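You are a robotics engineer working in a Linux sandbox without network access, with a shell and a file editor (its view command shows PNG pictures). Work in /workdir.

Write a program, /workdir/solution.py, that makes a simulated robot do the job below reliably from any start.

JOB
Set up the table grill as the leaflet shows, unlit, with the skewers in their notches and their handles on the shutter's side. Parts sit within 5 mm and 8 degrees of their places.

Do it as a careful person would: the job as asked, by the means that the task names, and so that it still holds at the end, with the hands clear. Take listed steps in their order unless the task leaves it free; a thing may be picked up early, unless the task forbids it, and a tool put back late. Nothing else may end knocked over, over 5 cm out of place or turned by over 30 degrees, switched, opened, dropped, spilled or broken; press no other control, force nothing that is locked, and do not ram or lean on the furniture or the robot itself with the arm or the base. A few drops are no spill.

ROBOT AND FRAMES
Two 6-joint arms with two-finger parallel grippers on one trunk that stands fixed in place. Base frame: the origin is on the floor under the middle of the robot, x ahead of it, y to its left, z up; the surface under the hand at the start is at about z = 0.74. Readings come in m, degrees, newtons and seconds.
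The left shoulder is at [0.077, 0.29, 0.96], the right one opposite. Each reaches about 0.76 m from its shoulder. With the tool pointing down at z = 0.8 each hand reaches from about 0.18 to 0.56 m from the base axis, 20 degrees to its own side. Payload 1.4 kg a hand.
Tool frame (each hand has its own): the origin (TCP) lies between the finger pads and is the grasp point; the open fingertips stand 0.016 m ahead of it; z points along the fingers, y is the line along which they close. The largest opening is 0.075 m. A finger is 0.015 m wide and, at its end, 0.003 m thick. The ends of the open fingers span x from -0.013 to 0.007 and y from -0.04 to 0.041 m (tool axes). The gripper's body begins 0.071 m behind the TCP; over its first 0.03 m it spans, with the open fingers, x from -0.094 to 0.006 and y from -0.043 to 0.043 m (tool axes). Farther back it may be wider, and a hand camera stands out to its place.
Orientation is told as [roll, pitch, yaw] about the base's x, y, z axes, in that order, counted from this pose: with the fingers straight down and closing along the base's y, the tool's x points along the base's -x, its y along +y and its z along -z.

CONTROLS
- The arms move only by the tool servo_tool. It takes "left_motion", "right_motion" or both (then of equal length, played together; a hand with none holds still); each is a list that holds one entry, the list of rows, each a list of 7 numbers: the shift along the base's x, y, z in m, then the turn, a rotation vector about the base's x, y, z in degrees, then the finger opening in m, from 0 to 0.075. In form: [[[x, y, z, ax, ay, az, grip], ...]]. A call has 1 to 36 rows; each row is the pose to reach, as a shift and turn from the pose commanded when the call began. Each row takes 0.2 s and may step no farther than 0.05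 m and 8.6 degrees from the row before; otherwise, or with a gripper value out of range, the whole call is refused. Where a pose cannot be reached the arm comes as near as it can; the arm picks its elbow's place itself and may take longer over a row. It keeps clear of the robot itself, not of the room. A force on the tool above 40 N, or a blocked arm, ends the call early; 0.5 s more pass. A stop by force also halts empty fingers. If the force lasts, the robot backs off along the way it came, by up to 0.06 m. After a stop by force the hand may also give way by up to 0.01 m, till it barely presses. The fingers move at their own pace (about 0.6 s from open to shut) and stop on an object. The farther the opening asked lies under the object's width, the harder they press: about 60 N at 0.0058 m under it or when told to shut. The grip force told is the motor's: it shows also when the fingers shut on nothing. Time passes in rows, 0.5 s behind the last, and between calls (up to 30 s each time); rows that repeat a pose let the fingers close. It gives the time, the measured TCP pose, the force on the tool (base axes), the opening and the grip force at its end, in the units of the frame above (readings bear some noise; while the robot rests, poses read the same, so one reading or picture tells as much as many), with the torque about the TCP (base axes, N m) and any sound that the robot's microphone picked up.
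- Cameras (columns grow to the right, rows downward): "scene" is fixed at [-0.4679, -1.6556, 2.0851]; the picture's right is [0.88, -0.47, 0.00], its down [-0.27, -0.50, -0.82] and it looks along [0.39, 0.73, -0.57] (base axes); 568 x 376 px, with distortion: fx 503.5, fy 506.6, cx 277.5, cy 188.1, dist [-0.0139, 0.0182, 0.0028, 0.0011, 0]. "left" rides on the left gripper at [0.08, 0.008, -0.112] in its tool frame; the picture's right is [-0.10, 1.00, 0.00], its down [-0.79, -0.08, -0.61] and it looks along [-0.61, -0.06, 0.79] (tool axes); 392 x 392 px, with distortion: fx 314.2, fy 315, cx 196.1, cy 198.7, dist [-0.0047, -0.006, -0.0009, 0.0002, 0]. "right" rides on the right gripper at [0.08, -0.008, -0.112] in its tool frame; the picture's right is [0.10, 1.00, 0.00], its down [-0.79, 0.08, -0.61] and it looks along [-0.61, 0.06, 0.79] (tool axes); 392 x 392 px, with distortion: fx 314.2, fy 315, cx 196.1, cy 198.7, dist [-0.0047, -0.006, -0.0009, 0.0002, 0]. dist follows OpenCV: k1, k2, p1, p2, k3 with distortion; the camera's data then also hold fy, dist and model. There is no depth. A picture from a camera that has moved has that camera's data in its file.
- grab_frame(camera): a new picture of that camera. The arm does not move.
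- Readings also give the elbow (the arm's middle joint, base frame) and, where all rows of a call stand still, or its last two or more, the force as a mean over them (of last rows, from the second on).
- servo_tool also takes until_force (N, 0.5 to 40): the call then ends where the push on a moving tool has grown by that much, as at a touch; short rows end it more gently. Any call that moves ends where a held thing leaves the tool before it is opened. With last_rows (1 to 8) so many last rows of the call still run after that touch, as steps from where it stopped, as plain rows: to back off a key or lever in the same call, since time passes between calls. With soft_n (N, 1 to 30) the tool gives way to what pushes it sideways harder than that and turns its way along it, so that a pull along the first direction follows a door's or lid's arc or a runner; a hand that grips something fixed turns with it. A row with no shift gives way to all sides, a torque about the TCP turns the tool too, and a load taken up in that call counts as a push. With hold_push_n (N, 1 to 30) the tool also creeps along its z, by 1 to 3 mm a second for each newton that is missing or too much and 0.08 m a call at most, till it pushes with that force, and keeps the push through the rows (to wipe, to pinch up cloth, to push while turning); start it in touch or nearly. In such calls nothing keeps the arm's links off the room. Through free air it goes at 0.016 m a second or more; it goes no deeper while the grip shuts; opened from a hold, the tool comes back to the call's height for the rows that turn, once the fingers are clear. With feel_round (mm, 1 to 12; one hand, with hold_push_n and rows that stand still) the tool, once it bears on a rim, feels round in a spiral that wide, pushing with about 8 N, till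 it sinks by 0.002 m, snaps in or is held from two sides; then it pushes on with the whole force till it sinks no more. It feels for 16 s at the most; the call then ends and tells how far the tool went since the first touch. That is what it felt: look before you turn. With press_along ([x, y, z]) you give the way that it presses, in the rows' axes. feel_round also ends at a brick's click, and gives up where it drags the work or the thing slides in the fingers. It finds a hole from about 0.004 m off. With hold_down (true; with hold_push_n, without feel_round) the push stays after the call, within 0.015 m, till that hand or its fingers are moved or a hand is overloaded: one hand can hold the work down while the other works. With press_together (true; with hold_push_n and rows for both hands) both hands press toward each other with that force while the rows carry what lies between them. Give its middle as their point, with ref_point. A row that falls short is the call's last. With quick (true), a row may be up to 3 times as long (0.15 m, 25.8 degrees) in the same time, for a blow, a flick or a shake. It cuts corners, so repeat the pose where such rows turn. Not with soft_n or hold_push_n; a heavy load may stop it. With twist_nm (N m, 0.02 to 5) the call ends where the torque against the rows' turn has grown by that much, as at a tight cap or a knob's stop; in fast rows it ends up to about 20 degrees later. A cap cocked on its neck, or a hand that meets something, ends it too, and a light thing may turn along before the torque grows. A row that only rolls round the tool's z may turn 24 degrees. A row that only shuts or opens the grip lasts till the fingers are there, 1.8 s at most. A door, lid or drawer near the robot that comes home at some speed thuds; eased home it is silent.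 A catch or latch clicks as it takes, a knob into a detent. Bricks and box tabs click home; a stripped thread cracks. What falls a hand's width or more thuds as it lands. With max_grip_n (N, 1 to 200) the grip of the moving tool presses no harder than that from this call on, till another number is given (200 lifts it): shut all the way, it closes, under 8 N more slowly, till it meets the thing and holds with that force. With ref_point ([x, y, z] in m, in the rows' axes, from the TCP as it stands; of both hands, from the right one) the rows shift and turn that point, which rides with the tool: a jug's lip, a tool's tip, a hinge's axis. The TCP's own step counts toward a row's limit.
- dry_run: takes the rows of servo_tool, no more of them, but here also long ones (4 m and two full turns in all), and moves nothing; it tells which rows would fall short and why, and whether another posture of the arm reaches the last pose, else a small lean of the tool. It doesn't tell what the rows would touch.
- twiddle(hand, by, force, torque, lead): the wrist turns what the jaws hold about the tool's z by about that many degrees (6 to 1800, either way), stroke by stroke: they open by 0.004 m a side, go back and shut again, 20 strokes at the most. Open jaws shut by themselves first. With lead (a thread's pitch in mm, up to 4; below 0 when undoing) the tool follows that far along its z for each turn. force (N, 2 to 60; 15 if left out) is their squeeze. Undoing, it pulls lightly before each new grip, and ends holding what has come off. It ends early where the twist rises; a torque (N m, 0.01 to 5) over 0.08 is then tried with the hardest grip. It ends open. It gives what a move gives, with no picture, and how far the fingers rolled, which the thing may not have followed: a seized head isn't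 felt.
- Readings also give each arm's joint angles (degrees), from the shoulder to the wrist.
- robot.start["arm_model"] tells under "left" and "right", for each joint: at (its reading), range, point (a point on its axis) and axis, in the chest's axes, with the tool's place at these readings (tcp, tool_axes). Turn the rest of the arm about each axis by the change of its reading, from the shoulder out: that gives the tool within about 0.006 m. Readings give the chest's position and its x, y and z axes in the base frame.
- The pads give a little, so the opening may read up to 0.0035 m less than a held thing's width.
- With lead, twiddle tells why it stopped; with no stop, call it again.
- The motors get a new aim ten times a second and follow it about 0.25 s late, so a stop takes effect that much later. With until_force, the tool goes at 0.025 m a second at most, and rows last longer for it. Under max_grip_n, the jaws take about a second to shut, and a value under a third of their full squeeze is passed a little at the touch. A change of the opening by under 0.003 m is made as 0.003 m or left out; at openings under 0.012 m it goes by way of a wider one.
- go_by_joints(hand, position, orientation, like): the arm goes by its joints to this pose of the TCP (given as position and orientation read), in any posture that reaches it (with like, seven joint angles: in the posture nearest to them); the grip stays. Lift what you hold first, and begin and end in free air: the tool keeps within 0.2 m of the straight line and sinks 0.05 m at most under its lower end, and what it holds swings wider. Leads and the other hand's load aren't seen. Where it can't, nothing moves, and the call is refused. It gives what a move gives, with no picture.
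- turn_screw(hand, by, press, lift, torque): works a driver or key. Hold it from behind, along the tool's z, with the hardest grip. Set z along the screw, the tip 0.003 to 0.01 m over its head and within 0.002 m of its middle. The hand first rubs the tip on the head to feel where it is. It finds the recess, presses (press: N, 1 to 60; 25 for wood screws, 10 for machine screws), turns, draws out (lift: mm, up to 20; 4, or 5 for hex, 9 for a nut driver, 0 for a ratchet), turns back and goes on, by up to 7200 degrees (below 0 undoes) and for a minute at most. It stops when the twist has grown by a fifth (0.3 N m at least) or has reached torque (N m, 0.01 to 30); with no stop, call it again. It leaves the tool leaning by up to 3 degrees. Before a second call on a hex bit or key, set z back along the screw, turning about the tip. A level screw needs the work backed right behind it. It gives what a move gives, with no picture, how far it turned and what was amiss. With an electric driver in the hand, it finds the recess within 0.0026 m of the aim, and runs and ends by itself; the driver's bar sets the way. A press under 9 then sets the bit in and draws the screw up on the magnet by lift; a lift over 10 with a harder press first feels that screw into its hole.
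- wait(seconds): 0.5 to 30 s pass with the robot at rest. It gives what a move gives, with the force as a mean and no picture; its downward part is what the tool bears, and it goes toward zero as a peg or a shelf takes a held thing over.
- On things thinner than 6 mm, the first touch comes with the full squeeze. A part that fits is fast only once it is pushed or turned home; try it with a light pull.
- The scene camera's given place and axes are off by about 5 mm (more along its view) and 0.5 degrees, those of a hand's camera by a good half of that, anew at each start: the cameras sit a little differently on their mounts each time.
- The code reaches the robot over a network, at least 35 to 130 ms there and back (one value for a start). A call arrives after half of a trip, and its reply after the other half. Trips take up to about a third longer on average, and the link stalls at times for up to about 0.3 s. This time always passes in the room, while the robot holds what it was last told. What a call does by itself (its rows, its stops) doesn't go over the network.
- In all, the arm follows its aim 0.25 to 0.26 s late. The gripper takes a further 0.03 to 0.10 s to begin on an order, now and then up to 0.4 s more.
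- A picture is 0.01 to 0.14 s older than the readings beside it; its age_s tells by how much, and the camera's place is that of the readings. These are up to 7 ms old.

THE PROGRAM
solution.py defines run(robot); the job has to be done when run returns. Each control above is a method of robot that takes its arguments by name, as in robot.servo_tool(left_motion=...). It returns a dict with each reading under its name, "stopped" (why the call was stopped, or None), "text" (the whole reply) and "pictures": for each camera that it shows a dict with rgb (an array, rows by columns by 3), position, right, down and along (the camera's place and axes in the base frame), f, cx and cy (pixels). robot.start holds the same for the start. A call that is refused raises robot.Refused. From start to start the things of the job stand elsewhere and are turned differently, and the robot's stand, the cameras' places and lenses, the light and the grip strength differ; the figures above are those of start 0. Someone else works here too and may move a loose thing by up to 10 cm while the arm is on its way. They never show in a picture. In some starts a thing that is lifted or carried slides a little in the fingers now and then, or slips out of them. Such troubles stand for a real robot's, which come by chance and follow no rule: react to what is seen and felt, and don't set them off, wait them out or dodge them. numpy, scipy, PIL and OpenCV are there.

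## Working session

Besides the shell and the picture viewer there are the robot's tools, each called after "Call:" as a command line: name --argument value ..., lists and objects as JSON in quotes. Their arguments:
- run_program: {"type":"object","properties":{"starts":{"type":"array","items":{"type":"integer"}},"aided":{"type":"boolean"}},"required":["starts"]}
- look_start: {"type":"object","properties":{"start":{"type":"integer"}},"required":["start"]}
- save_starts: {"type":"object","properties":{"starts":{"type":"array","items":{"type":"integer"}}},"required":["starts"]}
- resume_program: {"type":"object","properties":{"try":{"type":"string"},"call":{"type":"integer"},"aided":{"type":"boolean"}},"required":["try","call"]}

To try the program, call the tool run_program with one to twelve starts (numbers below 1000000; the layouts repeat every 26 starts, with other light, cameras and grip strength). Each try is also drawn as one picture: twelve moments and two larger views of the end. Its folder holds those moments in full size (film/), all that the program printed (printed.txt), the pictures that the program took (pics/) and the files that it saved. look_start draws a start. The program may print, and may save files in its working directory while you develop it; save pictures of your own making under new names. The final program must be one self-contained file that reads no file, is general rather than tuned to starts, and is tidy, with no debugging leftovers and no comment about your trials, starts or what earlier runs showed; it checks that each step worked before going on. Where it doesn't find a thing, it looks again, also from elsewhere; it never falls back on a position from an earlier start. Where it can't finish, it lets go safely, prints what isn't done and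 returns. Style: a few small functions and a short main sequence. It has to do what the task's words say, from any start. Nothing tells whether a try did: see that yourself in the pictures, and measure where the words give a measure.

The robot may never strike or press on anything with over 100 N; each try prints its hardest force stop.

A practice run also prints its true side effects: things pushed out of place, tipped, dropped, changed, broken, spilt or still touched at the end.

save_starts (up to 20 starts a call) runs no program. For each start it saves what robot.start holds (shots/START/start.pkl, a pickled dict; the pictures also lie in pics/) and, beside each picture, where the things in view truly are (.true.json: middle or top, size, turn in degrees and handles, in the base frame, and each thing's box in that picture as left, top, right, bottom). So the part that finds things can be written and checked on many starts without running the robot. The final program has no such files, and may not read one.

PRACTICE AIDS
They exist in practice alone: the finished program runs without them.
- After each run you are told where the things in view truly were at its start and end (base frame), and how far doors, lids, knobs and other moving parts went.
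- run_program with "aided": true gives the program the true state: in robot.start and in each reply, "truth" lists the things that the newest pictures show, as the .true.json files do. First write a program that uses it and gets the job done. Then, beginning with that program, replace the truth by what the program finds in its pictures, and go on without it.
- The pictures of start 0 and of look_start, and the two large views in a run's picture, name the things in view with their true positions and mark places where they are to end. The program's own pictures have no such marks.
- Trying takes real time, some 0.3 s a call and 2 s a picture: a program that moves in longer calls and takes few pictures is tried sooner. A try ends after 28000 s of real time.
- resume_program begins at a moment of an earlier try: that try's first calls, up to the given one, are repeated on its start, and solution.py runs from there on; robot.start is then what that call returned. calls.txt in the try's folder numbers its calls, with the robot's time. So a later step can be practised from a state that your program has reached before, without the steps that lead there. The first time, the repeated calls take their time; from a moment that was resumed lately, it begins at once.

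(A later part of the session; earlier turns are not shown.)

```bash
cd /workdir; cat src/f_bench.py src/g_grip.py; cat x_dbg.py x_main.py
```

```text
# ---------------------------------------------------------------- the robot at its work place

PARKED = np.array([0, -25, 95, 84, 0, 0]) * DEG
KIT = ['leaflet', 'platter', 'holder', 'pan'] + 2 * ['grate', 'rail', 'leek'] + 3 * ['chicken'] + 4 * ['charcoal']
# How closely each kind comes to rest at its place.
RESTING = {
    'shutter': six((0.9, 0.8, 0.3), (1.5, 0.3, 0.8)),
    'pan': six((1.5, 1.5, 0.3), (0.3, 0.3, 0.7)),
    'grate': six((1.5, 1, 0.3), (0.3, 0.3, 1)),
    'charcoal': six((7, 7, 0.01), (0.01, 0.01, 9)),
    'rail': six((2, 0.5, 0.3), (2, 0.2, 0.3)),
    'chicken': six((2, 1, 0.5), (5, 0.4, 0.7)),
}
RESTING['leek'] = RESTING['chicken']


def lying(pose):
    """The doubt, in its own axes, about a thing that rests on something level and whose pose is known roughly."""
    up = pose[Z, :3] ** 2
    return six(5 - 4.7 * up, 0.3 + 4.7 * up)


LYING = lying(np.eye(4))


class Bench:
    """Both arms and all the things that they have found."""

    def __init__(self, robot):
        self.arms = [Arm(robot, side) for side in ('left', 'right')]
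        self.grill, self.site, self.things, self.failed_grips, self.dropped = None, None, [], [], set()
        for arm in self.arms:
            arm.find_fingertips(arm.lens)

    def obstacles(self, arm, without=None):
        fixed = [(SHAPES['trunk'], np.eye(4)), (SHAPES['shoulders'], np.eye(4))]
        fixed += [(SHAPES['hand'], other.pose_for(BELIEF.values, PARKED)) for other in self.arms if other is not arm]
        if not self.grill:
            return fixed + [(SHAPES['unknown'], np.eye(4))]
        site = self.grill.pose if self.site is None else self.site
        fixed += [(SHAPES['grill'], self.grill.pose), (SHAPES['beyond'], site)] + [(SHAPES['unsurveyed'], site)] * (not self.things)
        return fixed + [(thing.shape, thing.pose) for thing in self.things if thing not in (without, arm.held)]

    def screens(self):
        """What hides the table from the cameras."""
        return [(SHAPES['trunk'].boxes, shift(0.012)), (self.grill.shape.bounds[None], self.grill.pose)]

    def nearest_arm(self, thing):
        return min(self.arms, key=lambda arm: norm(thing.middle - arm.foot.base[:3, 3]))

    def go(self, arm, joints):
        """Takes an arm to these joint angles, once the other one is out of the way."""
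        for other in self.arms:
            if other is not arm and norm(other.joints - PARKED) > 0.1:
                other.play(route(other, PARKED, self.obstacles(other)))
        arm.play(route(arm, joints, self.obstacles(arm)), 0.7 if arm.held else 1.0)

    def best_look(self, arm, tools, worth):
        """A shot from that one of the tool's poses which is worth most; None if none is worth anything."""
        joints = arm.joints_for(tools[arm.slack(tools) > 3 * DEG][:350])
        joints = joints[arm_room(arm, joints, self.obstacles(arm)) > 0.022]
        if len(joints):
            ranks = worth(arm.pose_for(BELIEF.values, joints)) * np.exp(-0.06 * norm(joints - arm.joints, axis=1))
            if ranks.max() > 0:
                self.go(arm, joints[ranks.argmax()])
                return arm.look()

    def look_at(self, arm, thing, distances=(0.15, 0.33), near=None, unlike=()):
        """A telling shot of a thing: from close to the tool's pose near, if given, and from other sides than unlike."""
        if near is None:
            tools = viewpoints(thing.middle + RNG.normal(size=(50, 3)) * (0.02, 0.02, 0), *distances)
        else:
            moves = RNG.uniform((-1, -1, 0, -1, -1, -1), 1, (350, 6)) * six((90, 90, 100), 20) * RNG.uniform(size=(350, 1))
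            tools = shift(*near[:3, 3]) @ twist(moves) @ shift(*-near[:3, 3]) @ near
        screens = [(SHAPES['trunk'].boxes, np.eye(4))] + [(other.shape.cores, other.pose) for other in [self.grill]
                                                          if other is not thing]

        def worth(tools):
            away = 0 if near is None else norm(untwist(inv(near) @ tools) / six(200, 60), axis=1)
            eyes = (tools @ inv(arm.pose) @ arm.camera.pose)[:, :3, 3]
            apart = np.prod([np.minimum(norm(eyes - shot.eye[:3, 3], axis=1), 0.13) for shot in unlike], 0)
            return precision(arm, tools, thing, screens) * np.exp(-away) * apart
        shot = self.best_look(arm, tools, worth)
        if not shot:
            raise Trouble('no way to look at the %s' % thing.kind)
        return shot

    def sight(self, shot, thing, pose=None):
        return shot.sight(thing, [self.grill] + self.things, pose)

    def locate(self, shot, thing, least=0.5, leeways=()):
        return shot.locate(thing, [self.grill] + self.things, least, leeways) >= least

    def check_grill(self, shot):
        """Refines the grill's place and the arm's calibration; tells whether the shot agrees with them."""
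        count = len(self.sight(shot, self.grill).points)
        return count < 60 or self.locate(shot, self.grill, 0.6, [LYING] * (count > 200)) or count < 200

    def find_grill(self):
        """Makes sure of the grill's place; searches for it if it is not there."""
        arm = max(self.arms, key=lambda arm: norm(arm.joints - PARKED))
        if self.grill and any(self.locate(self.look_at(arm, self.grill, (0.25, 0.45)), self.grill, 0.68, [LYING]) for _ in range(2)):
            return
        known, self.grill = self.grill, None
        grill = known or Thing('grill', np.eye(4), LYING)
        for attempt in range(12):
            arm = self.arms[attempt % 3 == 1]
            spot = np.array([(0.5, 0.1, 0.82), (0.5, -0.05, 0.82), (0.42, 0.35, 0.82)][attempt % 3])
            area = spot + RNG.normal(size=(60, 3)) * (0.06, 0.1, 0)
            shot = self.best_look(arm, viewpoints(spot + RNG.normal(size=(50, 3)) * 0.03, 0.27, 0.42), lambda tools: np.sqrt(
                in_sight(arm, tools, area, [])).mean(1) * (abs(tools[:, Y, 3]) < 0.34))
            if shot and self.recognise_grill(shot, grill):
                self.site = grill.pose if self.site is None else self.site
                return
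        self.grill = known
        raise Trouble('the grill was not found')

    def recognise_grill(self, shot, grill):
        """Whether the shot shows the grill and closer looks bear it out."""
        spread = np.diag(six((20, 20, 12), (3, 3, 5)) ** 2)
        guesses = [(*fit([shot.sight(grill, pose=pose)], spread), pose) for _, pose in grill_guesses(shot)]
        move, _, share, pose = max(guesses, key=lambda guess: guess[2])
        pose, before = pose @ twist(move), (grill.base, BELIEF.values.copy(), BELIEF.spread.copy())
        grill.put(shift(*pose[:2, 3], TABLE) @ turn(Z, np.arctan2(pose[Y, X], pose[X, X])), six((50, 50, 0.1), (0.1, 0.1, 20)))
        if share >= 0.7 and len(shot.sight(grill).points) > 600 and shot.locate(grill, least=0.7, start=pose) >= 0.7:
            self.grill = grill
            if all(self.locate(self.look_at(shot.arm, grill, (0.22, 0.4)), grill, 0.68) for _ in range(2)):
                return True
        self.grill, (grill.base, BELIEF.values, BELIEF.spread) = None, before
        return False

    def calibrate(self, arm):
        """The last of two shots of the grill that agree; while they do not, the arm's errors are learnt afresh."""
        for _ in range(4):
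            before = BELIEF.values.copy(), BELIEF.spread.copy()
            if all(self.locate(shot := self.look_at(arm, self.grill, (0.22, 0.45)), self.grill, 0.68) for _ in range(2)):
                return shot
            BELIEF.values, BELIEF.spread = before
            BELIEF.fade(arm.offsets, OFFSETS)
        raise Trouble('the %s camera does not see the grill where it is' % arm.side)

    def survey(self, wanted):
        """Looks over the whole work place until the wanted kinds of things are found there."""
        x, y = combinations(np.arange(-0.46, 0.41, 0.025), np.arange(-0.26, 0.29, 0.025))
        spots, shots = apply(self.site, np.c_[x, y, np.full(len(x), 0.01)])[(y < 0.21) | (x < -0.25)], []
        spots = spots[box_distance(apply(inv(self.grill.pose), spots), self.grill.shape.bounds[None])[:, 0] > 0.015]
        for enough in (0.55, 0.75, 0.9):
            seen = np.zeros(len(spots))
            for arm in sorted(self.arms, key=lambda arm: -norm(arm.joints - PARKED)):
                self.sweep(arm, spots, seen, enough, shots)
            found = detect(shots, self.site, wanted, self.screens())
            if len(found) == len(wanted):
                break
        return found, shots

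    def sweep(self, arm, spots, seen, enough, shots):
        """Takes shots until the arm's side of the spots has been seen well enough."""
        mine = norm(spots - arm.foot.base[:3, 3], axis=1) < norm(spots - arm.foot.base[:3, 3] * (1, -1, 1), axis=1) + 0.04

        def gain(tools):
            return (in_sight(arm, tools, spots[mine], self.screens()).clip(0, enough) - seen[mine]).clip(0).sum(1) - 1.5
        if not any(shot.arm is arm for shot in shots) and mine.sum() > 20:
            shots.append(self.calibrate(arm))
        for _ in range(10):
            open_spots = spots[mine & (seen < enough)]
            shot = len(open_spots) and self.best_look(arm, viewpoints(open_spots, 0.24, 0.44), gain)
            if not shot:
                return
            if self.check_grill(shot):
                np.maximum(seen, in_sight(arm, arm.pose[None], spots, self.screens())[0], out=seen)
                shots.append(shot)

    def find_ends(self, rail):
        """A rail looks alike from notch to notch; it lies where most of it fits a shot of its whole length."""
        shot, poses = self.look_at(self.nearest_arm(rail), rail, (0.3, 0.45)), rail.pose @ shift(np.arange(-5, 6) * 22 * MM)
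        self.check_grill(shot)
        sights = [self.sight(shot, rail, pose) for pose in poses]
        moves, _, shares = zip(*(fit([sight], np.diag(LYING ** 2)) for sight in sights))
        best = np.argmax([len(sight.points) * (share - 0.5) for sight, share in zip(sights, shares)])
        log('  ends', best - 5, s6(twist(moves[best])), np.array([len(sight.points) * (share - 0.5) for sight, share in zip(sights, shares)]).round())
        if shares[best] > 0.6 and abs(moves[best][X] + (best - 5) * 22 * MM) > 0.01:
            rail.put(poses[best] @ shift(moves[best][X]), LYING)
            self.locate(shot, rail)

    def find_things(self):
        """Finds all that lies on the table, afresh. The shutter stands in its holder, unless it was dropped and lies flat."""
        kept = [thing for thing in self.things if thing.carrier is self.grill or thing.kind == 'leaflet']
        wanted = Counter(KIT + ['shutter'] * ('shutter' in self.dropped)) - Counter(thing.kind for thing in kept)
        found, shots = self.survey(list(wanted.elements()))
        self.things = list(kept)
        for kind, pose, _ in found:
            if kind in (*SKEWERS, 'shutter') and any(covers(*other[:2], pose[None, :3, 3]) for other in found if other[0] == 'platter'):
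                pose = shift(z=4 * MM) @ pose
            if kind == 'shutter':  # the edge that faces the robot is taken for its top
                pose = pose @ turn(Z, np.pi * (pose[X, Y] < 0)) @ shift(0, 22.5 * MM, 3 * MM) @ turn(X, 90 * DEG)
            self.things.append(Thing(kind, pose @ turn(X, -30 * DEG * (kind == 'leaflet')), lying(pose)))
        for thing in self.things[len(kept):]:
            if thing.kind != 'leaflet':
                self.locate(max(shots, key=lambda shot: len(shot.sight(thing, [self.grill]).points) / norm(
                    shot.eye[:3, 3] - thing.middle) ** 0.5), thing, 0.55)
            if thing.kind == 'rail':
                self.find_ends(thing)
        if not any(thing.kind == 'shutter' for thing in self.things):
            self.things += [Thing('shutter', shift(z=4 * MM), RESTING['shutter'], thing) for thing in self.things
                            if thing.kind == 'holder']


# ---------------------------------------------------------------- choosing a grip

PAD = np.array([0.5, 0, 11]) * MM  # the spot on the fingers that is set on the part
# For each kind its grips: places along the part, height, roll and turn of the jaws, width between them, and a cost.
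# The dearest are those for a part that has fallen over or is far away, and for a rail that serves as a rake.
GRIPS = {
    'shutter': [((0,), 41, 0, 0, 6, 0), ((0,), 36, 0, 90, 56, 4)],
    'pan': [((0,), 15, 0, 0, 5.4, 0), ((0,), 15, 0, 90, 36, 0.5)],
    'grate': [((0,), 16, 0, 0, 7.2, 0), ((0,), 16, 0, 90, 31, 0.5)],
    'charcoal': [((0,), 11, 0, 0, 25, 0), ((-24, 24), 11, 0, 0, 24, 0.6), ((-34, 34), 11, 0, 0, 22, 4)],
    'rail': [((0,), 16, 0, 0, 9, 0.3), ((-22, 22), 18, 0, 0, 9, 0), ((-66, 66), 12, 0, 0, 9, 6), ((-110, 110), 12, 0, 0, 9, 9)],
    'chicken': [((0,), 11.5, 0, 0, 28, 0), ((-23, 25), 11.5, 0, 0, 28, 0.7), ((0,), 10.5, -90, 0, 22, 3),
                ((-92, -78), 10.5, 0, 0, 9, 6)],
}
GRIPS['leek'] = GRIPS['chicken']
ROUND = ('charcoal', *SKEWERS)  # leaning jaws right other parts as they shut; these stay as they lie
NEVER = 50  # the cost of what is not to be tried
BACK = 0.06  # how far before the grip the hand stops to look


Grips = namedtuple('Grips', 'spots holds widths costs awkward')


@lru_cache(maxsize=None)
def grips(kind):
    """Each grip's spot on the part, the tool's pose at that spot, the part's width there, and the grip's costs:
    at any rate, and for setting the part into the grill."""
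    rows = [(x, z, roll, yaw + flip, lean, tilt, width, cost + (tilt / 40) ** 2 * (1 + (tilt < 0)) + (lean / 18) ** 2,
             (kind in SKEWERS) * (30 * (width < 25) + (max(abs(tilt) - 25, 0) / 10) ** 2 + (lean / 15) ** 2))
            for xs, z, roll, yaw, width, cost in GRIPS[kind] for x in xs for flip in (0, 180)
            for lean in (range(-40, 41, 10) if kind in ROUND else [0]) for tilt in range(-40, 56, 5)]
    x, z, roll, yaw, lean, tilt, *rest = (np.array(rows) * (MM, MM, DEG, DEG, DEG, DEG, MM, 1, 1)).T
    return Grips(shift(x, 0, z) @ turn(X, roll) @ turn(Z, yaw), turn(X, lean) @ turn(Y, -tilt) @ DOWN @ shift(*-PAD), *rest)


@lru_cache(maxsize=None)
def releases(kind, in_grill):
    """Poses in which a part may be let go, seen from its place, and their costs."""
    if kind == 'shutter':
        lean, depth = np.array([(6, 14), (9, 12), (12, 9), (15, 7), (18, 5)]).T
        poses = shift(0, 4.7 * MM, (28.4 - depth) * MM) @ turn(X, lean * DEG) @ shift(y=-3 * MM)
        return poses, (lean / 12) ** 2
    if kind == 'rail' and in_grill:
        lean, depth = combinations(np.arange(-12, 25, 4), (7, 10))
        depth = np.minimum(depth, 70 / (abs(lean) + 1)) * MM
        poses = shift(z=13.4 * MM - depth / 2) @ turn(X, lean * DEG) @ shift(z=-depth / 2)
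        return poses, (lean / 8) ** 2 + 0.7 * (depth < 8 * MM)
    most, ease = (32, 16) if kind in SKEWERS else (12, 9 if kind == 'charcoal' else 5)
    lean, drop = combinations(np.linspace(-most, most, 7 + 4 * (kind in SKEWERS)), np.array((1, 4, 8, 13, 20)) - 2 * (kind == 'charcoal'))
< truncated lines 259-266 >
...riants.

    For rows and columns, ways gives the tool's poses, where it comes from, its openings and further costs.
    Reach and clearance are checked only for the ways that come into question.
    """

    def __init__(self, arm, part, pose, costs, ways, obstacles, wanted):
        self.arm, self.part, self.pose, self.ways, self.obstacles, self.wanted = arm, part, pose, ways, obstacles, wanted
        self.costs, self.checked, self.least = np.float32(costs), np.zeros(costs.shape, bool), costs.min(1)

    def best(self, grip):
        """The tool's pose, where it comes from and its opening, in the grip's cheapest variant."""
        return [values[0] for values in self.ways([grip], [self.costs[grip].argmin()])[:3]]

    def check(self, totals):
        """Whether the best way has been checked, given each grip's cost for the whole carry; if not, more ways are."""
        if self.checked[totals.argmin(), self.costs[totals.argmin()].argmin()]:
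            return True
        ranks = np.where(self.checked, np.inf, self.costs + np.float32(totals - self.least)[:, None]).ravel()
        count = min(48 + self.checked.sum() // 3, 1500, np.sum(~self.checked))
        batch = np.unravel_index(np.argpartition(ranks, count - 1)[:count], self.costs.shape)
        tools, approaches, openings, costs = self.ways(*batch)
        slack, room = self.arm.slack(tools) / DEG, np.full(count, self.wanted)
        for share in np.linspace(0, 1, 8) ** 2:
            good = np.flatnonzero((slack > 0) & (room > self.wanted - 5 * MM))
            poses = shift(*share * approaches[good].T) @ tools[good]
            room[good] = np.minimum(room[good], hand_room(poses, openings[good], self.obstacles) - (self.arm.slack(poses) < 0))
        lack = (self.wanted - room) / (5 * MM)
        self.costs[batch] += np.where((slack > 0) & (lack < 1), costs + (1 - slack / 8).clip(0) ** 2 + 4 * lack ** 2, NEVER)
        self.checked[batch], self.least = True, self.costs.min(1)
        return False


def pick_stop(bench, arm, part, pose):
    """Ways to take a part that lies at the pose, with jaws that may come askew or leaning."""
    spots, holds, widths, costs, _ = grips(part.kind)
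    leans, skews = ([0], range(-50, 51, 10)) if part.kind in ROUND else (range(-24, 25, 8), range(-20, 21, 10))
    cramped = part.kind == 'charcoal' and part.carrier is not None  # in the grill, a narrow or shallow grip may be the only one
    lean, skew, spare, short = combinations(leans, *[(skews, (8, 16), [0]), ((-10, 0, 10), (5, 8), (0, 4, 7))][cramped])
    slants, failed = turn(Z, skew * DEG) @ turn(X, lean * DEG), inv(np.reshape(bench.failed_grips, (-1, 1, 4, 4)))
    floor = part.shape.lowest(pose) + min(4 * MM, abs(pose[Z, :3]) @ part.shape.size / 5)  # how low the tips may go

    def ways(rows, columns):
        tools = pose @ spots[rows] @ slants[columns] @ holds[rows] @ shift(z=-short[columns] * MM)
        openings = (widths[rows] / np.cos(skew * DEG)[columns] + (spare + 0.4 * abs(skew))[columns] * MM).clip(0, OPEN)
        downward = np.stack(np.broadcast_arrays(5.5 * MM, openings / 2 + 2.5 * MM, TIP), -1) * abs(tools[:, Z, :3])
        rise = (floor - tools[:, Z, 3] + downward.sum(-1)).clip(0, np.minimum(widths[rows] / 5, 5 * MM + widths[rows] / 50))
        tools = shift(z=rise) @ tools
        alike = sum(np.exp(-norm(untwist(back @ tools) / six(25, 20), axis=-1) ** 2) for back in failed)
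        return tools, -BACK * tools[:, :3, Z], openings, (rise / (4 * MM)) ** 2 + 2 * alike
    costs = costs[:, None] + (lean / 12) ** 2 + (skew / 12) ** 2 + 0.3 * (spare < 16) + (spare < 8) + (short / 4) ** 2
    return Stop(arm, part, pose, costs, ways, bench.obstacles(arm, part) + [(Shape(part.shape.cores / MM), pose)], (5.5 - cramped) * MM)


def load_stop(bench, arm, part, place, poses, approaches, spares, costs):
    """Ways to bring a part to one of the poses: as it is held, or else in each of its grips. The grill is the stop's frame."""
    if part is arm.held:
        holds, widths, extra = (inv(part.pose) @ arm.pose)[None], np.array([arm.width + 1.5 * MM]), np.zeros(1)
    else:
        spots, holds, widths, _, extra = grips(part.kind)
        holds, extra = spots @ holds, extra * (place[Z, 3] > TABLE + 0.01)

    def ways(rows, columns):
        return poses[columns] @ holds[rows], approaches[columns], widths[rows] + spares[columns], 0
    return Stop(arm, part, inv(bench.grill.pose) @ place, extra[:, None] + costs, ways, bench.obstacles(arm, part), 4 * MM)


def place_stop(bench, arm, part, place):
    """Ways to let a part go at a place."""
    poses, costs = releases(part.kind, place[Z, 3] > TABLE + 0.01)
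    if part is arm.held and part.kind in ROUND:  # it may have swivelled between the pads
        pitch = np.array((0, -1, 1, -2, 2))[:, None] * 4 * DEG
        poses, costs = np.vstack(shift(z=0.04 * abs(pitch)) @ turn(Y, pitch) @ poses), np.ravel(costs + (pitch / (4 * DEG)) ** 2)
    if part.kind not in SKEWERS:
        poses, costs = np.vstack([poses, poses @ turn(Z, np.pi)]), np.r_[costs, costs]
    poses, spares = place @ np.vstack([poses, poses]), np.repeat((4, 10), len(poses)) * MM
    slant = {'shutter': 1, 'charcoal': 0.5}.get(part.kind, 0)
    rises = (slant * poses[:, :3, Z] + (0, 0, 1 - slant)) * np.maximum(TABLE + 0.115 - poses[:, Z, 3], 0.03)[:, None]
    return load_stop(bench, arm, part, place, poses, rises, spares, np.r_[costs + (2 if part.kind in SKEWERS else 0.4), costs])


def cheapest(plans, limit=NEVER):
    """The cheapest plan's cost, its first carry and the grip for that. A plan is a list of carries, a carry of stops."""
    while True:
        totals = [[sum(stop.least for stop in carry) for carry in plan] for plan in plans]
        costs = [sum(map(np.min, total)) + 4 * (len(total) - 1) for total in totals]
        best = np.argmin(costs)
        if costs[best] >= NEVER == limit:
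            raise Trouble('no way to handle the %s' % plans[0][0][0].part.kind)
        if costs[best] >= limit:
            return np.inf, None, None
        if all([stop.check(total) for carry, total in zip(plans[best], totals[best]) for stop in carry]):
            return costs[best], plans[best][0], totals[best][0].argmin()
# ---- debugging harness (not part of the final program)
import pickle,time,os,traceback,sys
from PIL import Image,ImageDraw
np.set_printoptions(precision=1,suppress=True,linewidth=200)
KIND={'ash pan':'pan','fire grate':'grate','charcoal stick':'charcoal','vent shutter':'shutter','skewer rail':'rail','chicken skewer':'chicken','leek skewer':'leek','clay table grill':'grill','shutter holder':'holder','skewer platter':'platter'}
class D: n=0;truth=[];bench=None;t0=time.time();c0=time.process_time();f=None;last=None;rec=[]
def log(*a):
    D.f=D.f or open('log.txt','w');print('[%d]'%D.n,*a,file=D.f,flush=True)
class Spy:
    def __init__(s,r):s.r=r;s.start=r.start;s.Refused=r.Refused
    def __getattr__(s,k):
        def f(**a):
            r=getattr(s.r,k)(**a);D.n+=1;D.last=r
            D.rec.append((a,{q:v for q,v in r.items() if q not in('pictures','text')}))
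            if k=='grab_frame':
                D.truth=r.get('truth',[])
                for t in D.truth:
                    if KIND.get(t['name'])=='grill':D.G=shift(*t['centre'])@turn(Z,t['yaw']*DEG)@shift(0,5.45*MM,-.05)
            if r.get('stopped'):log('STOPPED',r['stopped'])
            for l in r.get('text','').split('\n'):
                if any(w in l for w in('sound','thud','click','heard')):log('TEXT',l[:200])
            return r
        return f
D.G=None
def s6(T):v=untwist(T)/six(1,1);return '(%.1f %.1f %.1f|%.1f %.1f %.1f)'%tuple(v)
def overlay(shot,thing):
    if not hasattr(shot,'im'):shot.im=Image.fromarray(shot.picture['rgb']).resize((784,784),Image.BICUBIC);shot.n=D.n
    b=D.bench;s=shot.sight(thing,[b.grill]+b.things if b and b.grill else []);px=project(shot.picture,apply(s.pose,s.points))
    d=ImageDraw.Draw(shot.im)
    for u,v in px*2+0.5:d.rectangle((u-.5,v-.5,u+.5,v+.5),fill=(0,255,0) if thing.kind!='grill' else (255,0,255))
    os.makedirs('ov',exist_ok=True);shot.im.save('ov/%03d.jpg'%shot.n,quality=88)
    return len(px)
def true_of(th):
    """the nearest true thing of that kind: its middle in the true grill's frame, and its record"""
    b=D.bench
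    if D.G is None or not b.grill:return None
    m=apply(inv(b.grill.pose),th.middle[None])[0]
    tr=[(apply(inv(D.G),np.array([t['centre']]))[0],t) for t in D.truth if KIND.get(t['name'])==th.kind]
    return min(tr,key=lambda p:norm(p[0]-m)) if tr else None
def err(th):
    t=true_of(th)
    if t is None:return ''
    if th.kind=='grill':return (th.pose-D.G)[:3,3]*1000
    return '%s tilt %d'%((apply(inv(D.bench.grill.pose),th.middle[None])[0]-t[0])*1000,t[1]['tilt'])
def off_place(p,t):
    k=KIND[t['name']];d,pl=min(((p-apply(pl,SHAPES[k].middle[None])[0],pl) for kk,pl in STEPS if kk==k),key=lambda d:norm(d[0]))
    if k=='grate':d=d+pl[:3,3]*(1.5/57.5,0,0)
    return d*1000,(t['yaw']-np.arctan2(D.G[Y,X],D.G[X,X])/DEG+90)%180-90,t['tilt']
def truly(th):
    t=true_of(th)
    return '' if t is None else 'TRUE %s yaw %.0f tilt %.0f'%off_place(*t)
_fit=fit
def fit(*a):
    r=_fit(*a);D.shares.append(r[2]);return r
D.shares=[]
_locate=Shot.locate
def locate(shot,thing,others=(),least=0.5,*a,**k):
    before=inv(shot.eye)@thing.pose;D.shares=[]
    share=_locate(shot,thing,others,least,*a,**k)
    if thing.kind!='hand':
        n=overlay(shot,thing);after=inv(shot.eye)@thing.pose
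        log('  loc',shot.arm.side[0],thing.kind,'/'.join('%.2f'%s+'*'*int(min(abs(s-share),abs(s-share-.1))<1e-9 and len(D.shares)>1) for s in D.shares),n,'moved',s6(inv(before)@after),'vs truth',err(thing))
    return share
Shot.locate=locate
_fwl=fit_with_leeway
def fit_with_leeway(sights,sp,lee,jumps=(),method=None):
    D.shares=[];D.sights=sights
    def m(*b):
        r=(fit_charcoal if method is fit_charcoal else _fit)(*b);D.shares.append(r[2]);return r
    return _fwl(sights,sp,lee,jumps,m)
_inspect=inspect
def inspect(bench,arm,part):
    try:_inspect(bench,arm,part)
    finally:
        for s in D.sights:
            if s.shape is part.shape:overlay(s.view,part)
        log('  inspected',part.kind,'/'.join('%.2f'%s for s in D.shares),'err',err(part),truly(part))
_let_go=let_go
def let_go(bench,arm,place,opening,rise):
    part=arm.held;log('  before release',truly(part))
    if D.G is not None and part.kind=='charcoal':
        arm.set_grip(opening);arm.robot.grab_frame(camera=arm.side);log('  opened',truly(part))
    return _let_go(bench,arm,place,opening,rise)
def verdict(robot):
    """true offsets of what shows at the end"""
    seen={}
    for c in('scene','left','right'):
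        robot.grab_frame(camera=c)
        for t in D.truth:seen[t['name'],tuple(t['centre'])]=t
    out=[]
    for t in seen.values():
        if KIND.get(t['name']) in dict(STEPS):
            d,yaw,tilt=off_place(apply(inv(D.G),np.array([t['centre']]))[0],t);log('END',KIND[t['name']],d,'yaw %.0f tilt %.0f'%(yaw,tilt))
            out.append('%s %.1f'%(KIND[t['name']][:4],norm(d))+(' %d/%d'%(yaw,tilt) if max(abs(yaw),tilt)>4 else ''))
    print(len(out),'seen;',', '.join(sorted(o for o in out if float(o.split()[1])>3 or '/' in o)))
def traced(owner,name,after=None):
    f=getattr(owner,name) if owner else globals()[name]
    def g(*a,**k):
        t=time.process_time()
        try:r=f(*a,**k)
        except Trouble as e:
            if not getattr(e,'told',0):log('TROUBLE in',name,':',e);e.told=1
            raise
        if after:after(r,time.process_time()-t,*a,**k)
        return r
    if owner:setattr(owner,name,g)
    else:globals()[name]=g
traced(Arm,'move',lambda r,t,arm,*a,**k:log('  move miss(base)',(arm.pose-a[-1])[:3,3]*1000,'rot',untwist(inv(a[-1])@arm.pose)[3:]/DEG,'F',arm.force))
traced(Arm,'set_grip',lambda r,t,arm,w,**k:log('  grip %.1f -> %.1f'%(w*1000,arm.width*1000)))
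traced(Bench,'go',lambda r,t,b,arm,j:log('  go',arm.side[0],j/DEG,'miss',(arm.joints-j)/DEG,'%.1fs'%t))
traced(None,'cheapest',lambda r,t,*a,**k:log('  cheapest %.1f %.1fs'%(r[0],t)))
traced(Bench,'find_things',lambda r,t,b:log('things',Counter(t.kind for t in b.things),'%.0fs'%t))
_init=Bench.__init__
def init(b,robot):D.bench=b;_init(b,robot)
Bench.__init__=init
_stroke=stroke
def stroke(bench,arm,part,goals):
    _stroke(bench,arm,part,goals);log('  pushed ->',s6(part.pose),'err',err(part),'rail',s6(inv(arm.pose)@arm.held.pose))
def checkpoint(extra=None):
    b=D.bench;rs=[a.robot for a in b.arms]
    for a in b.arms:a.robot=None
    ids={id(o):i for i,o in enumerate(b.arms+[b.grill]+b.things)}
    def fr(f):return (f.slots,f.base,ids.get(id(f.carrier)))
    st=dict(site=b.site,n=D.n,v=BELIEF.values,s=BELIEF.spread,rng=RNG.bit_generator.state,extra=extra,things=[(t.kind,fr(t)) for t in [b.grill]+b.things],
        arms=[dict(camera=fr(a.camera),held=ids.get(id(a.held)),**{k:getattr(a,k) for k in('joints','grip','width','reading','lens')}) for a in b.arms])
    os.makedirs('ck',exist_ok=True);pickle.dump(st,open('ck/%d.pkl'%D.n,'wb'))
    for a,r in zip(b.arms,rs):a.robot=r
    log('CHECKPOINT',extra,'cpu %.0f wall %.0f'%(time.process_time()-D.c0,time.time()-D.t0))
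def restore(st,robot):
    b=Bench.__new__(Bench);D.bench=b;D.n=st['n']
    if robot is not None:robot.start=dict(robot.start,pictures={s:a['lens'] for s,a in zip(('left','right'),st['arms'])})
    b.arms=[Arm(robot,s) for s in('left','right')];b.failed_grips=[];b.dropped=set();b.site=st.get('site')
    T=[Thing(k,np.eye(4),LYING) for k,_ in st['things']];b.grill,b.things=T[0],T[1:];objs=b.arms+T
    def fr(f,v):f.slots,f.base,f.carrier=v[0],v[1],None if v[2] is None else objs[v[2]]
    for t,(_,v) in zip(T,st['things']):fr(t,v);t.inspected=True
    for a,s in zip(b.arms,st['arms']):
        fr(a.camera,s['camera']);a.held=None if s['held'] is None else objs[s['held']]
        for k in('joints','grip','width','reading','lens'):setattr(a,k,s[k])
    BELIEF.values,BELIEF.spread=st['v'],st['s'];RNG.bit_generator.state=st['rng']
    return b
_run,_advance=run,advance
def advance(bench,steps):
    if D.n>getattr(D,'limit',1100):raise KeyError('gave up')
    checkpoint(len(steps));D.carries=getattr(D,'carries',0)+1;_advance(bench,steps)
_print=print
def print(*a,**k):
    if a and a[0]=='Setback:':
        e=a[1];log('FAILED',e);_print(D.n,str(e)[:60])
        if not isinstance(e,Trouble):log(traceback.format_exc())
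        D.noway=getattr(D,'noway',0)+('no way to handle' in str(e))
        if D.noway>=5:raise KeyError('gave up')
    else:_print(*a,**k)
def run(robot):
    robot=Spy(robot)
    try:
        try:_run(robot)
        except KeyError as e:
            if 'gave up' not in str(e):raise
            finish(D.bench)
        print('left',len(pending(D.bench)),'carries',D.carries)
        if D.G is not None:verdict(robot)
    except Exception:
        log(traceback.format_exc());print(traceback.format_exc().splitlines()[-1])
    pickle.dump(D.rec,open('rec.pkl','wb'))
```

```bash
cd /workdir; cat src/c_arm.py src/d_plan.py src/e_find.py
```

```text
# ---------------------------------------------------------------- what is known, and how well

class Belief:
    """One Kalman filter over all small unknowns: the errors of the arms and cameras and of the things' places."""

    def __init__(self):
        self.values, self.spread = np.zeros(0), np.zeros((0, 0))

    def add(self, doubt):
        slots = slice(len(self.values), len(self.values) + len(doubt))
        self.values, self.spread = np.r_[self.values, 0 * doubt], block_diag(self.spread, np.diag(doubt ** 2))
        return slots

    def fade(self, slots, doubt, keep=0.0):
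        """Forgets some unknowns, wholly or in part."""
        self.values[slots] *= keep
        self.spread[slots] *= keep
        self.spread[:, slots] *= keep
        self.spread[slots, slots] += (1 - keep ** 2) * np.diag(doubt ** 2)

    def widen(self, slots, doubt):
        """Allows that some unknowns have changed."""
        self.spread[slots, slots] += np.diag(doubt ** 2)

    def expect(self, predict, noise):
        """A predicted pose, how its twist depends on the unknowns, and its covariance."""
        pose = predict(self.values)
        slopes = untwist(inv(pose) @ predict(self.values + 1e-6 * np.eye(len(self.values)))).T / 1e-6
        return pose, slopes, slopes @ self.spread @ slopes.T + np.diag(noise ** 2)

    def learn(self, predict, noise, seen, left):
        """Takes in that a picture moved the predicted pose to seen and cut its covariance down to left."""
        before = self.values
        _, slopes, spread = self.expect(predict, noise)
        gain = self.spread @ slopes.T @ inv(spread)
        for _ in range(3):
            surprise = untwist(inv(predict(self.values)) @ seen) + slopes @ (self.values - before)
            self.values = before + gain @ surprise
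        self.spread = self.spread - gain @ (spread - left) @ gain.T
        self.spread = (self.spread + self.spread.T) / 2


BELIEF = Belief()


class Frame:
    """A pose known roughly: a base pose, on a carrier if there is one, times a small unknown twist."""

    def __init__(self, base, doubt, carrier=None):
        self.slots, self.base, self.carrier = BELIEF.add(doubt), base, carrier

    def put(self, base, doubt, carrier=None):
        self.base, self.carrier = base, carrier
        BELIEF.fade(self.slots, doubt)

    def loosen(self, doubt):
        """Keeps the pose but allows that it has changed."""
        self.put(self.base @ twist(BELIEF.values[self.slots]), doubt, self.carrier)

    def pose_for(self, values):
        own = self.base @ twist(values[..., self.slots])
        return own if self.carrier is None else self.carrier.pose_for(values) @ own

    @property
    def pose(self):
        return self.pose_for(BELIEF.values)


class Thing(Frame):
    def __init__(self, kind, base, doubt, carrier=None):
        super().__init__(base, doubt, carrier)
        self.kind, self.shape, self.origin = kind, SHAPES[kind], base
        self.corrections, self.inspected = 0, False

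    @property
    def middle(self):
        return apply(self.pose, self.shape.middle[None])[0]


# ---------------------------------------------------------------- driving an arm

OFFSETS = np.array([1, 1.5, 1.5, 3, 3, 3]) * DEG  # how far the joints may be from their readings
DRIFT = six(0.8, 0.2)  # the part of the tool's error that changes from place to place
LEAST_BEND = 21.5 * DEG  # a straighter elbow makes the force reading run wild


class Arm:
    """One arm with its camera. Joint angles are those read; poses are the true ones as far as known."""

    def __init__(self, robot, side):
        self.robot, self.side, self.sign = robot, side, 1 if side == 'left' else -1
        self.foot = Frame(shift(0.06, 0.3 * self.sign, 0.96), six(5, 0.7))
        self.offsets, self.sag, self.drift = map(BELIEF.add, (OFFSETS, np.ones(3) * DEG, DRIFT))
        self.joints, self.aim, self.grip, self.held = np.zeros(6), None, OPEN, None
        self.note(robot.start)
        self.lens = robot.start['pictures'][side]
        self.camera = Frame(inv(self.reading) @ camera_pose(self.lens), six(3, 0.4), self)

    def note(self, reply):
        self.reading = shift(*reply[self.side + '_position']) @ DOWN
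        tilt = Rotation.from_euler('xyz', reply[self.side + '_orientation'], degrees=True)
        self.reading[:3, :3] = tilt.as_matrix() @ self.reading[:3, :3]
        joints = solve_joints(inv(self.foot.base) @ self.reading)
        BELIEF.fade(self.drift, DRIFT, 0.97 * np.exp(-norm(joints - self.joints) / 1.5))
        self.joints, self.width = joints, reply[self.side + '_gripper_width']
        self.force = np.array(reply[self.side + '_force'])

    def joint_errors(self, values, joints):
        lever = np.sin(np.cumsum(joints[..., 1:4], -1)) * (0.5, 0.5, 0.3)
        lever = np.cumsum(lever[..., ::-1], -1)[..., ::-1] - (0.7, 0.4, 0)
        return values[..., self.offsets] + (values[..., self.sag] * lever) @ np.eye(6)[1:4]

    def pose_for(self, values, joints=None):
        joints = self.joints if joints is None else joints
        tool = chain(joints + self.joint_errors(values, joints))[-1]
        return self.foot.pose_for(values) @ tool @ twist(values[..., self.drift])

    @property
    def pose(self):
        return self.pose_for(BELIEF.values)

    def joints_for(self, tools):
        tools = inv(self.foot.pose) @ tools @ inv(twist(BELIEF.values[self.drift]))
        true = solve_joints(tools, LEAST_BEND + BELIEF.values[self.offsets][2])
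        return true - self.joint_errors(BELIEF.values, true - self.joint_errors(BELIEF.values, true))

    def slack(self, tools):
        """How far the joints stay within their limits at these poses; below zero the arm cannot get there."""
        joints = self.joints_for(tools)
        return np.minimum(joints - LIMITS[0], LIMITS[1] - joints).min(-1)

    def play(self, path, pace=1.0, touch=False):
        """Follows a path of joint angles; pace 1 is the fastest.

        Counting from the reading makes up for the arm's lag. After a touch it counts from the aim, lest force builds up.
        """
        path, self.aim = np.vstack([self.joints if self.aim is None else self.aim, path]), None
        path = np.vstack([path[:1], *(np.linspace(a, b, int(norm(b - a) / 0.02) + 2)[1:] for a, b in zip(path, path[1:]))])
        poses = self.foot.base @ chain(path)[-1]
        steps = untwist(inv(poses[:-1]) @ poses[1:])
        effort = np.c_[norm(steps[:, :3], axis=1) / 0.04, norm(steps[:, 3:], axis=1) / (7 * DEG), abs(np.diff(path, axis=0)) / (9 * DEG)]
        effort = np.r_[0, np.cumsum(effort.max(1))] / pace
        marks = np.linspace(0, effort[-1], int(effort[-1]) + 2)
        marks = np.r_[marks, marks[-1], marks[-1]]  # the last rows let the arm come to rest
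        rows = self.foot.base @ chain(np.stack([np.interp(marks, effort, angles) for angles in path.T], 1))[-1]
        for first in range(0, len(rows) - 1, 36):
            self.send(rows[first], rows[first + 1:first + 37])
        self.aim = path[-1] if touch else None

    def send(self, start, poses, **options):
        turns = Rotation.from_matrix(poses[:, :3, :3] @ start[:3, :3].T).as_rotvec(degrees=True)
        rows = np.c_[poses[:, :3, 3] - start[:3, 3], turns, np.full(len(poses), self.grip)]
        try:
            reply = self.robot.servo_tool(**{self.side + '_motion': [rows.tolist()]}, **options)
        except self.robot.Refused as refusal:
            raise Trouble(refusal)
        self.note(reply)
        if reply['stopped']:
            raise Trouble(reply['stopped'])

    def move(self, *tools, pace=0.4, touch=False):
        """Straight moves from pose to pose; it tells by how far the tool fell short of the last."""
        self.play(self.joints_for(np.vstack([between(*leg) for leg in zip((self.pose, *tools), tools)])), pace, touch)
        return norm((self.pose - tools[-1])[:3, 3])

    def set_grip(self, width, **options):
        self.grip = float(np.clip(width, 0, OPEN))
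        self.send(np.eye(4), np.eye(4)[None], **options)

    def look(self):
        picture = self.robot.grab_frame(camera=self.side)['pictures'][self.side]
        self.joints = solve_joints(inv(self.foot.base) @ camera_pose(picture) @ inv(self.camera.base))
        return Shot(self, picture, unobstructed(picture, inv(self.pose) @ self.camera.pose, self.width))

    def find_fingertips(self, picture):
        """Tells where the camera truly sits from where it sees the fingers."""
        tips = Thing('hand', np.eye(4), six(0.1, 0.05), self)
        tips.shape = Shape(lumps=[piece / MM for piece in finger_pieces(self.width)[:2]], step=1)
        Shot(self, picture, np.ones(picture['rgb'].shape[:2], bool)).locate(tips)


class Shot(View):
    """A view together with the arm's posture when it was taken."""

    def __init__(self, arm, picture, free):
        super().__init__(picture, free)
        self.arm, self.joints = arm, arm.joints

    def eye_for(self, values):
        camera = self.arm.camera
        return self.arm.pose_for(values, self.joints) @ camera.base @ twist(values[..., camera.slots])

    @property
    def eye(self):
        return self.eye_for(BELIEF.values)

    def sight(self, thing, others=(), pose=None):
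        """What the others leave in view of a thing's outline, at its own pose or at another."""
        back = inv(self.eye)
        blockers = [(other.shape, back @ other.pose) for other in others if other is not thing]
        return Sight(self, thing.shape, back @ (thing.pose if pose is None else pose), blockers)

    def locate(self, thing, others=(), least=0.5, leeways=(), start=None):
        """The share of a thing's outline that can be laid on edges; if that is enough, the belief learns from it."""
        def predict(values):
            return inv(self.eye_for(values)) @ thing.pose_for(values)
        noise, sights = six(0.3, 0.1), [self.sight(thing, others)]
        pose, _, spread = BELIEF.expect(predict, noise)
        if start is None:
            move, left, share, leeway = fit_with_leeway(sights, spread, leeways if len(sights[0].points) > 20 else ())
        else:
            (move, left, share), leeway = fine_fit(sights, spread, untwist(inv(thing.pose) @ start)), np.zeros(6)
        share -= 0.1 * leeway.any()
        if share >= least:
            BELIEF.widen(thing.slots, leeway)
            BELIEF.learn(predict, noise, pose @ twist(move), left)
        return share


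# ---------------------------------------------------------------- finding a way

def hand_room(tools, widths, obstacles):
    """The clearance of the gripper at these poses and openings."""
    points, spreading, radii = hand_balls()
    return clearance(apply(tools, points + spreading * np.reshape(widths, (-1, 1, 1))), radii, obstacles)


def arm_room(arm, joints, obstacles):
    """The clearance of the gripper and of what it holds at these joint angles."""
    tools = arm.pose_for(BELIEF.values, joints)
    room = hand_room(tools, max(arm.width, arm.grip), obstacles)
    if arm.held:
        load = tools @ inv(arm.pose) @ arm.held.pose
        room = np.minimum(room, clearance(apply(load, arm.held.shape.skin), 0.0, obstacles))
    return room


def route(arm, goal, obstacles):
    """Joint angles that lead to the goal, well clear of everything but near both ends."""
    ends = np.array([arm.joints, goal])
    tools, end_room = arm.pose_for(BELIEF.values, ends), arm_room(arm, ends, obstacles)
    exits = arm.joints_for(np.vstack([shift(z=up) @ tools @ shift(z=-back) for up in (0, 0.03, 0.07, 0.12)
                                      for back in (0, 0.03, 0.07)][1:]))
    for caution, count in itertools.product((1, 0.7, 0.5, 0.3), (80, 300)):
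        def free(joints):
            away = norm(arm.pose_for(BELIEF.values, joints)[:, None, :3, 3] - tools[:, :3, 3], axis=-1)
            need = np.minimum((end_room - 0.3 * end_room.clip(0) - MM + 0.25 * caution * away).min(1), 0.025 * caution)
            return arm_room(arm, joints, obstacles) >= need
        nodes = ends[0] + RNG.uniform(-0.4, 1.4, (count, 1)).clip(0, 1) * (ends[1] - ends[0])
        nodes += RNG.uniform(0.03, 0.5, (count, 1)) * (RNG.normal(size=(count, 6)) * (0.6, 0.8, 1, 1, 1, 1) - np.eye(6)[1])
        nodes = np.vstack([exits, nodes]).clip(*LIMITS)
        way = shortest_way(np.vstack([ends, nodes[free(nodes)]]), free)
        if way is not None:
            return way
    raise Trouble('no free way for the %s arm' % arm.side)


def shortest_way(nodes, free):
    """The shortest chain of free straight moves from the first node to the second, if there is one."""
    costs = norm((nodes[:, None] - nodes) * (1, 1, 0.8, 0.5, 0.5, 0.3), axis=-1) + 0.1
    checked = set()
    for _ in range(300):
        before, way = dijkstra(costs, indices=1, return_predecessors=True)[1], [0]
        while before[way[-1]] >= 0:
            way.append(before[way[-1]])
        if way[-1] != 1:
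            return None
        for a, b in set(zip(way, way[1:])) - checked:
            if not free(np.linspace(nodes[a], nodes[b], int(costs[a, b] / 0.025) + 2)[1:-1]).all():
                costs[a, b] = costs[b, a] = 0
                break
            checked.add((a, b))
        else:
            return nodes[way[1:]]


def viewpoints(targets, near, far):
    """Many chance poses of the tool from which its camera looks at one of the targets, past the fingers."""
    targets = targets[RNG.integers(len(targets), size=4000)]
    yaw, tilt, lean = RNG.uniform((-110, -20, -25), (110, 40, 25), (len(targets), 3)).T * DEG
    spot = (0.08, 0, -0.112) + RNG.uniform(near, far, (len(targets), 1)) * (-np.sin(21 * DEG), 0, np.cos(21 * DEG))
    return shift(*targets.T) @ turn(Z, yaw) @ turn(Y, -tilt) @ turn(X, lean) @ DOWN @ shift(*-spot.T)


def in_sight(arm, tools, points, screens):
    """How large each point's surroundings would show from each pose of the tool; nought if behind a screen."""
    mount = inv(arm.pose) @ arm.camera.pose
    eyes, free = tools @ mount, unobstructed(arm.lens, mount, max(arm.width, arm.grip))
    local = apply(inv(eyes), points)
    seen = lookup(free, project(arm.lens, local)) & (local[..., Z] > 0)
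    load = [(arm.held.shape.cores, tools @ inv(arm.pose) @ arm.held.pose)] if arm.held else []
    for boxes, pose in screens + load:
        back, (rows, columns) = np.broadcast_to(inv(pose), tools.shape), np.nonzero(seen)
        seen[rows, columns] = ~hidden(apply(back, points)[rows, columns], (back @ eyes)[rows, :3, 3], boxes)
    return seen * 0.3 * (eyes[:, None, Z, 3] - points[:, Z]) / np.sum(local ** 2, -1)


def precision(arm, tools, thing, screens):
    """How well a shot from each pose of the tool would pin down a thing's pose, from nought to one."""
    points, ways, _ = thing.shape.outline((inv(thing.pose) @ shift(*thing.middle + (0, 0, 1)))[:3, 3])
    some = RNG.permutation(len(points))[:150]
    points, ways = apply(thing.pose, points[some]), ways[some] @ thing.pose[:3, :3].T
    sizes = in_sight(arm, tools, points, screens + [(thing.shape.cores, thing.pose)]).clip(0, 1.4)
    rays = points - (tools @ inv(arm.pose) @ arm.camera.pose)[:, None, :3, 3]
    normals = np.cross(rays, ways) * (sizes / norm(rays, axis=-1))[..., None]
    slopes = np.concatenate([normals, np.cross(points - thing.middle, normals) / 0.05], -1)
    spread = inv(0.4 * np.swapaxes(slopes, 1, 2) @ slopes + 0.04 * np.eye(6))
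    return (1 + np.trace(spread, axis1=1, axis2=2)) ** -0.5 * sizes.any(1)


# ---------------------------------------------------------------- finding things

CELL = 3 * MM
WORK_PLACE = (-0.48, 0.42, -0.268, 0.32)  # x from, x to, y from, y to, seen from where the grill is first found
SKEWERS = ('chicken', 'leek')
# What each kind looks like from above: its height, and patches (colour, weight, x from, x to, y from, y to).


def patch(colour, length, width):
    """A rectangle of one colour with none of that colour round it."""
    x, y = length / 2, width / 2
    sides = (-x, x, y + 4, y + 12), (-x, x, -y - 12, -y - 4), (x + 4, x + 12, -y, y), (-x - 12, -x - 4, -y, y)
    return [(colour, 1, -x, x, -y, y)] + [(colour, weight, *side) for weight, side in zip((-.3, -.3, -.2, -.2), sides)]


HANDLE = [(AMBER, 0.2, -98, -72, -4, 4), (AMBER, -0.1, -98, -72, 9, 17), (AMBER, -0.1, -98, -72, -17, -9)]
PATTERNS = {
    'leaflet': (4, [(PALE, 1, -210, 210, 3, 15), (PALE, -0.8, -210, 210, -15, -3), (PALE, -0.2, 216, 250, 3, 15),
                    (PALE, -0.2, -250, -216, 3, 15)]),
    'pan': (6, patch(PALE, 196, 72) + [(DARK, 0.15, -15, 15, -8, 8)]),
    'platter': (5, patch(PALE, 188, 258)),
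    'grate': (4, patch(DARK, 108, 95)),
    'rail': (23, patch(PALE, 258, 8)),
    'charcoal': (12, patch(DARK, 82, 24)),
    'chicken': (13, patch(RED, 72, 26) + HANDLE),
    'leek': (13, patch(GREEN, 70, 28) + HANDLE),
    'holder': (14, patch(AMBER, 70, 32) + [(RED, 0.8, -35, 35, -16, 16)]),
    'shutter': (6, patch(RED, 56, 45)),  # lying flat
}


def from_above(shots, frame, extent, height, screens, images):
    """The shots' images blended on a level plane in the frame, and where any of them shows it."""
    x, y = np.meshgrid(np.arange(*extent[:2], CELL), np.arange(*extent[2:], CELL), indexing='ij')
    points = apply(frame, np.stack([x, y, np.full(x.shape, height)], -1))
    total, weights = 0, 0
    for shot in shots:
        eye = shot.eye
        local = apply(inv(eye), points)
        pixels, distance = project(shot.picture, local), norm(local, axis=-1)
        seen = lookup(shot.free, pixels) & (local[..., Z] > 0)
        for boxes, pose in screens:
            seen[seen] = ~hidden(apply(inv(pose), points[seen]), (inv(pose) @ eye)[:3, 3], boxes)
        weight = seen * ((eye[Z, 3] - points[..., Z]) / distance) ** 8 / distance ** 2
        total, weights = total + weight * lookup(images(shot), pixels), weights + weight
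    return np.float32(total / (weights + 1e-9)), weights > 0


def matches(maps, patches, frame, extent, angles, count):
    """The best places of a pattern in the maps, each as a score and a pose."""
    reach = int(np.hypot(*np.abs([p[2:] for p in patches]).reshape(-1, 2, 2).max((0, 2))) * MM / CELL) + 1
    u, v = np.mgrid[-reach:reach + 1, -reach:reach + 1] * CELL / MM
    scores = np.zeros((len(angles),) + maps.shape[1:], np.float32)
    for score, angle in zip(scores, angles):
        x, y, kernels = u * np.cos(angle) + v * np.sin(angle), v * np.cos(angle) - u * np.sin(angle), {}
        for colour, weight, x0, x1, y0, y1 in patches:
            inside = (np.minimum(np.minimum(x - x0, x1 - x), np.minimum(y - y0, y1 - y)) * MM / CELL + 0.5).clip(0, 1)
            kernels[colour] = kernels.get(colour, 0) + weight * inside / inside.sum()
        for colour, kernel in kernels.items():
            score += cv2.filter2D(maps[colour], -1, np.float32(kernel), borderType=cv2.BORDER_CONSTANT)
    best, which = scores.max(0), scores.argmax(0)
    peaks = np.argwhere(best == maximum_filter(best, 7))
    return [(best[i, j], frame @ shift(extent[0] + i * CELL, extent[2] + j * CELL) @ turn(Z, angles[which[i, j]]))
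            for i, j in peaks[np.argsort(-best[tuple(peaks.T)])[:count]]]


def grill_guesses(shot):
    """Places where bright strips look like the grill's rim."""
    frame, extent = shift(z=TABLE), (0.1, 0.8, -0.45, 0.75)
    light, seen = from_above([shot], frame, extent, 0.1, [], lambda shot: np.log(shot.tones.sum(-1) + 3))
    fine, coarse = (cv2.GaussianBlur(light, (0, 0), s) / (cv2.GaussianBlur(np.float32(seen), (0, 0), s) + 1e-6) for s in (1.3, 5))
    ridges = ((fine - coarse) / 0.06).clip(-1, 1) * seen
    rim = [(0, 0.35, -130, 130, 50, 66), (0, 0.35, -130, 130, -66, -50), (0, 0.15, 114, 130, -38, 38),
           (0, 0.15, -130, -114, -38, 38)]
    return matches(ridges[None], rim, frame, extent, np.arange(-180, 0, 4) * DEG, 4)


def detect(shots, site, wanted, screens, extent=WORK_PLACE):
    """The likeliest poses of the wanted things (a list of kinds) on the table, each with its kind and score."""
    found = []
    for kind in filter(wanted.count, PATTERNS):
        height, patches = PATTERNS[kind]
        maps, seen = from_above(shots, site, extent, height * MM, screens, lambda shot: shot.colours)
        angles = np.zeros(1) if kind == 'leaflet' else np.arange(0, 360 if kind in SKEWERS else 180, 3) * DEG
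        if kind == 'leaflet':
            maps[..., :int((0.14 - WORK_PLACE[2]) / CELL)] = 0  # it stands behind the grill
        for score, pose in matches(maps, patches, site, extent, angles, 30):
            points = apply(pose, SHAPES[kind].skin * (0.8, 0.5, 1))
            taken = [(k, p) for k, p, _ in found if k != 'platter' or kind not in SKEWERS]
            if score > 0.3 and [k for k, *_ in found].count(kind) < wanted.count(kind) and not any(
                    covers(*other, points) > 0.15 for other in taken):
                found.append((kind, pose, score))
    return found


def covers(kind, pose, points):
    """The share of the points that lie over a thing; a leaflet's picture reaches far behind it."""
    bounds = SHAPES[kind].bounds[:2] + (((-0.05, 0.05), (0, 0.4)) if kind == 'leaflet' else 0)
    local = apply(inv(pose), points)[:, :2]
    return np.mean(((local > bounds[:, 0]) & (local < bounds[:, 1])).all(1))
```

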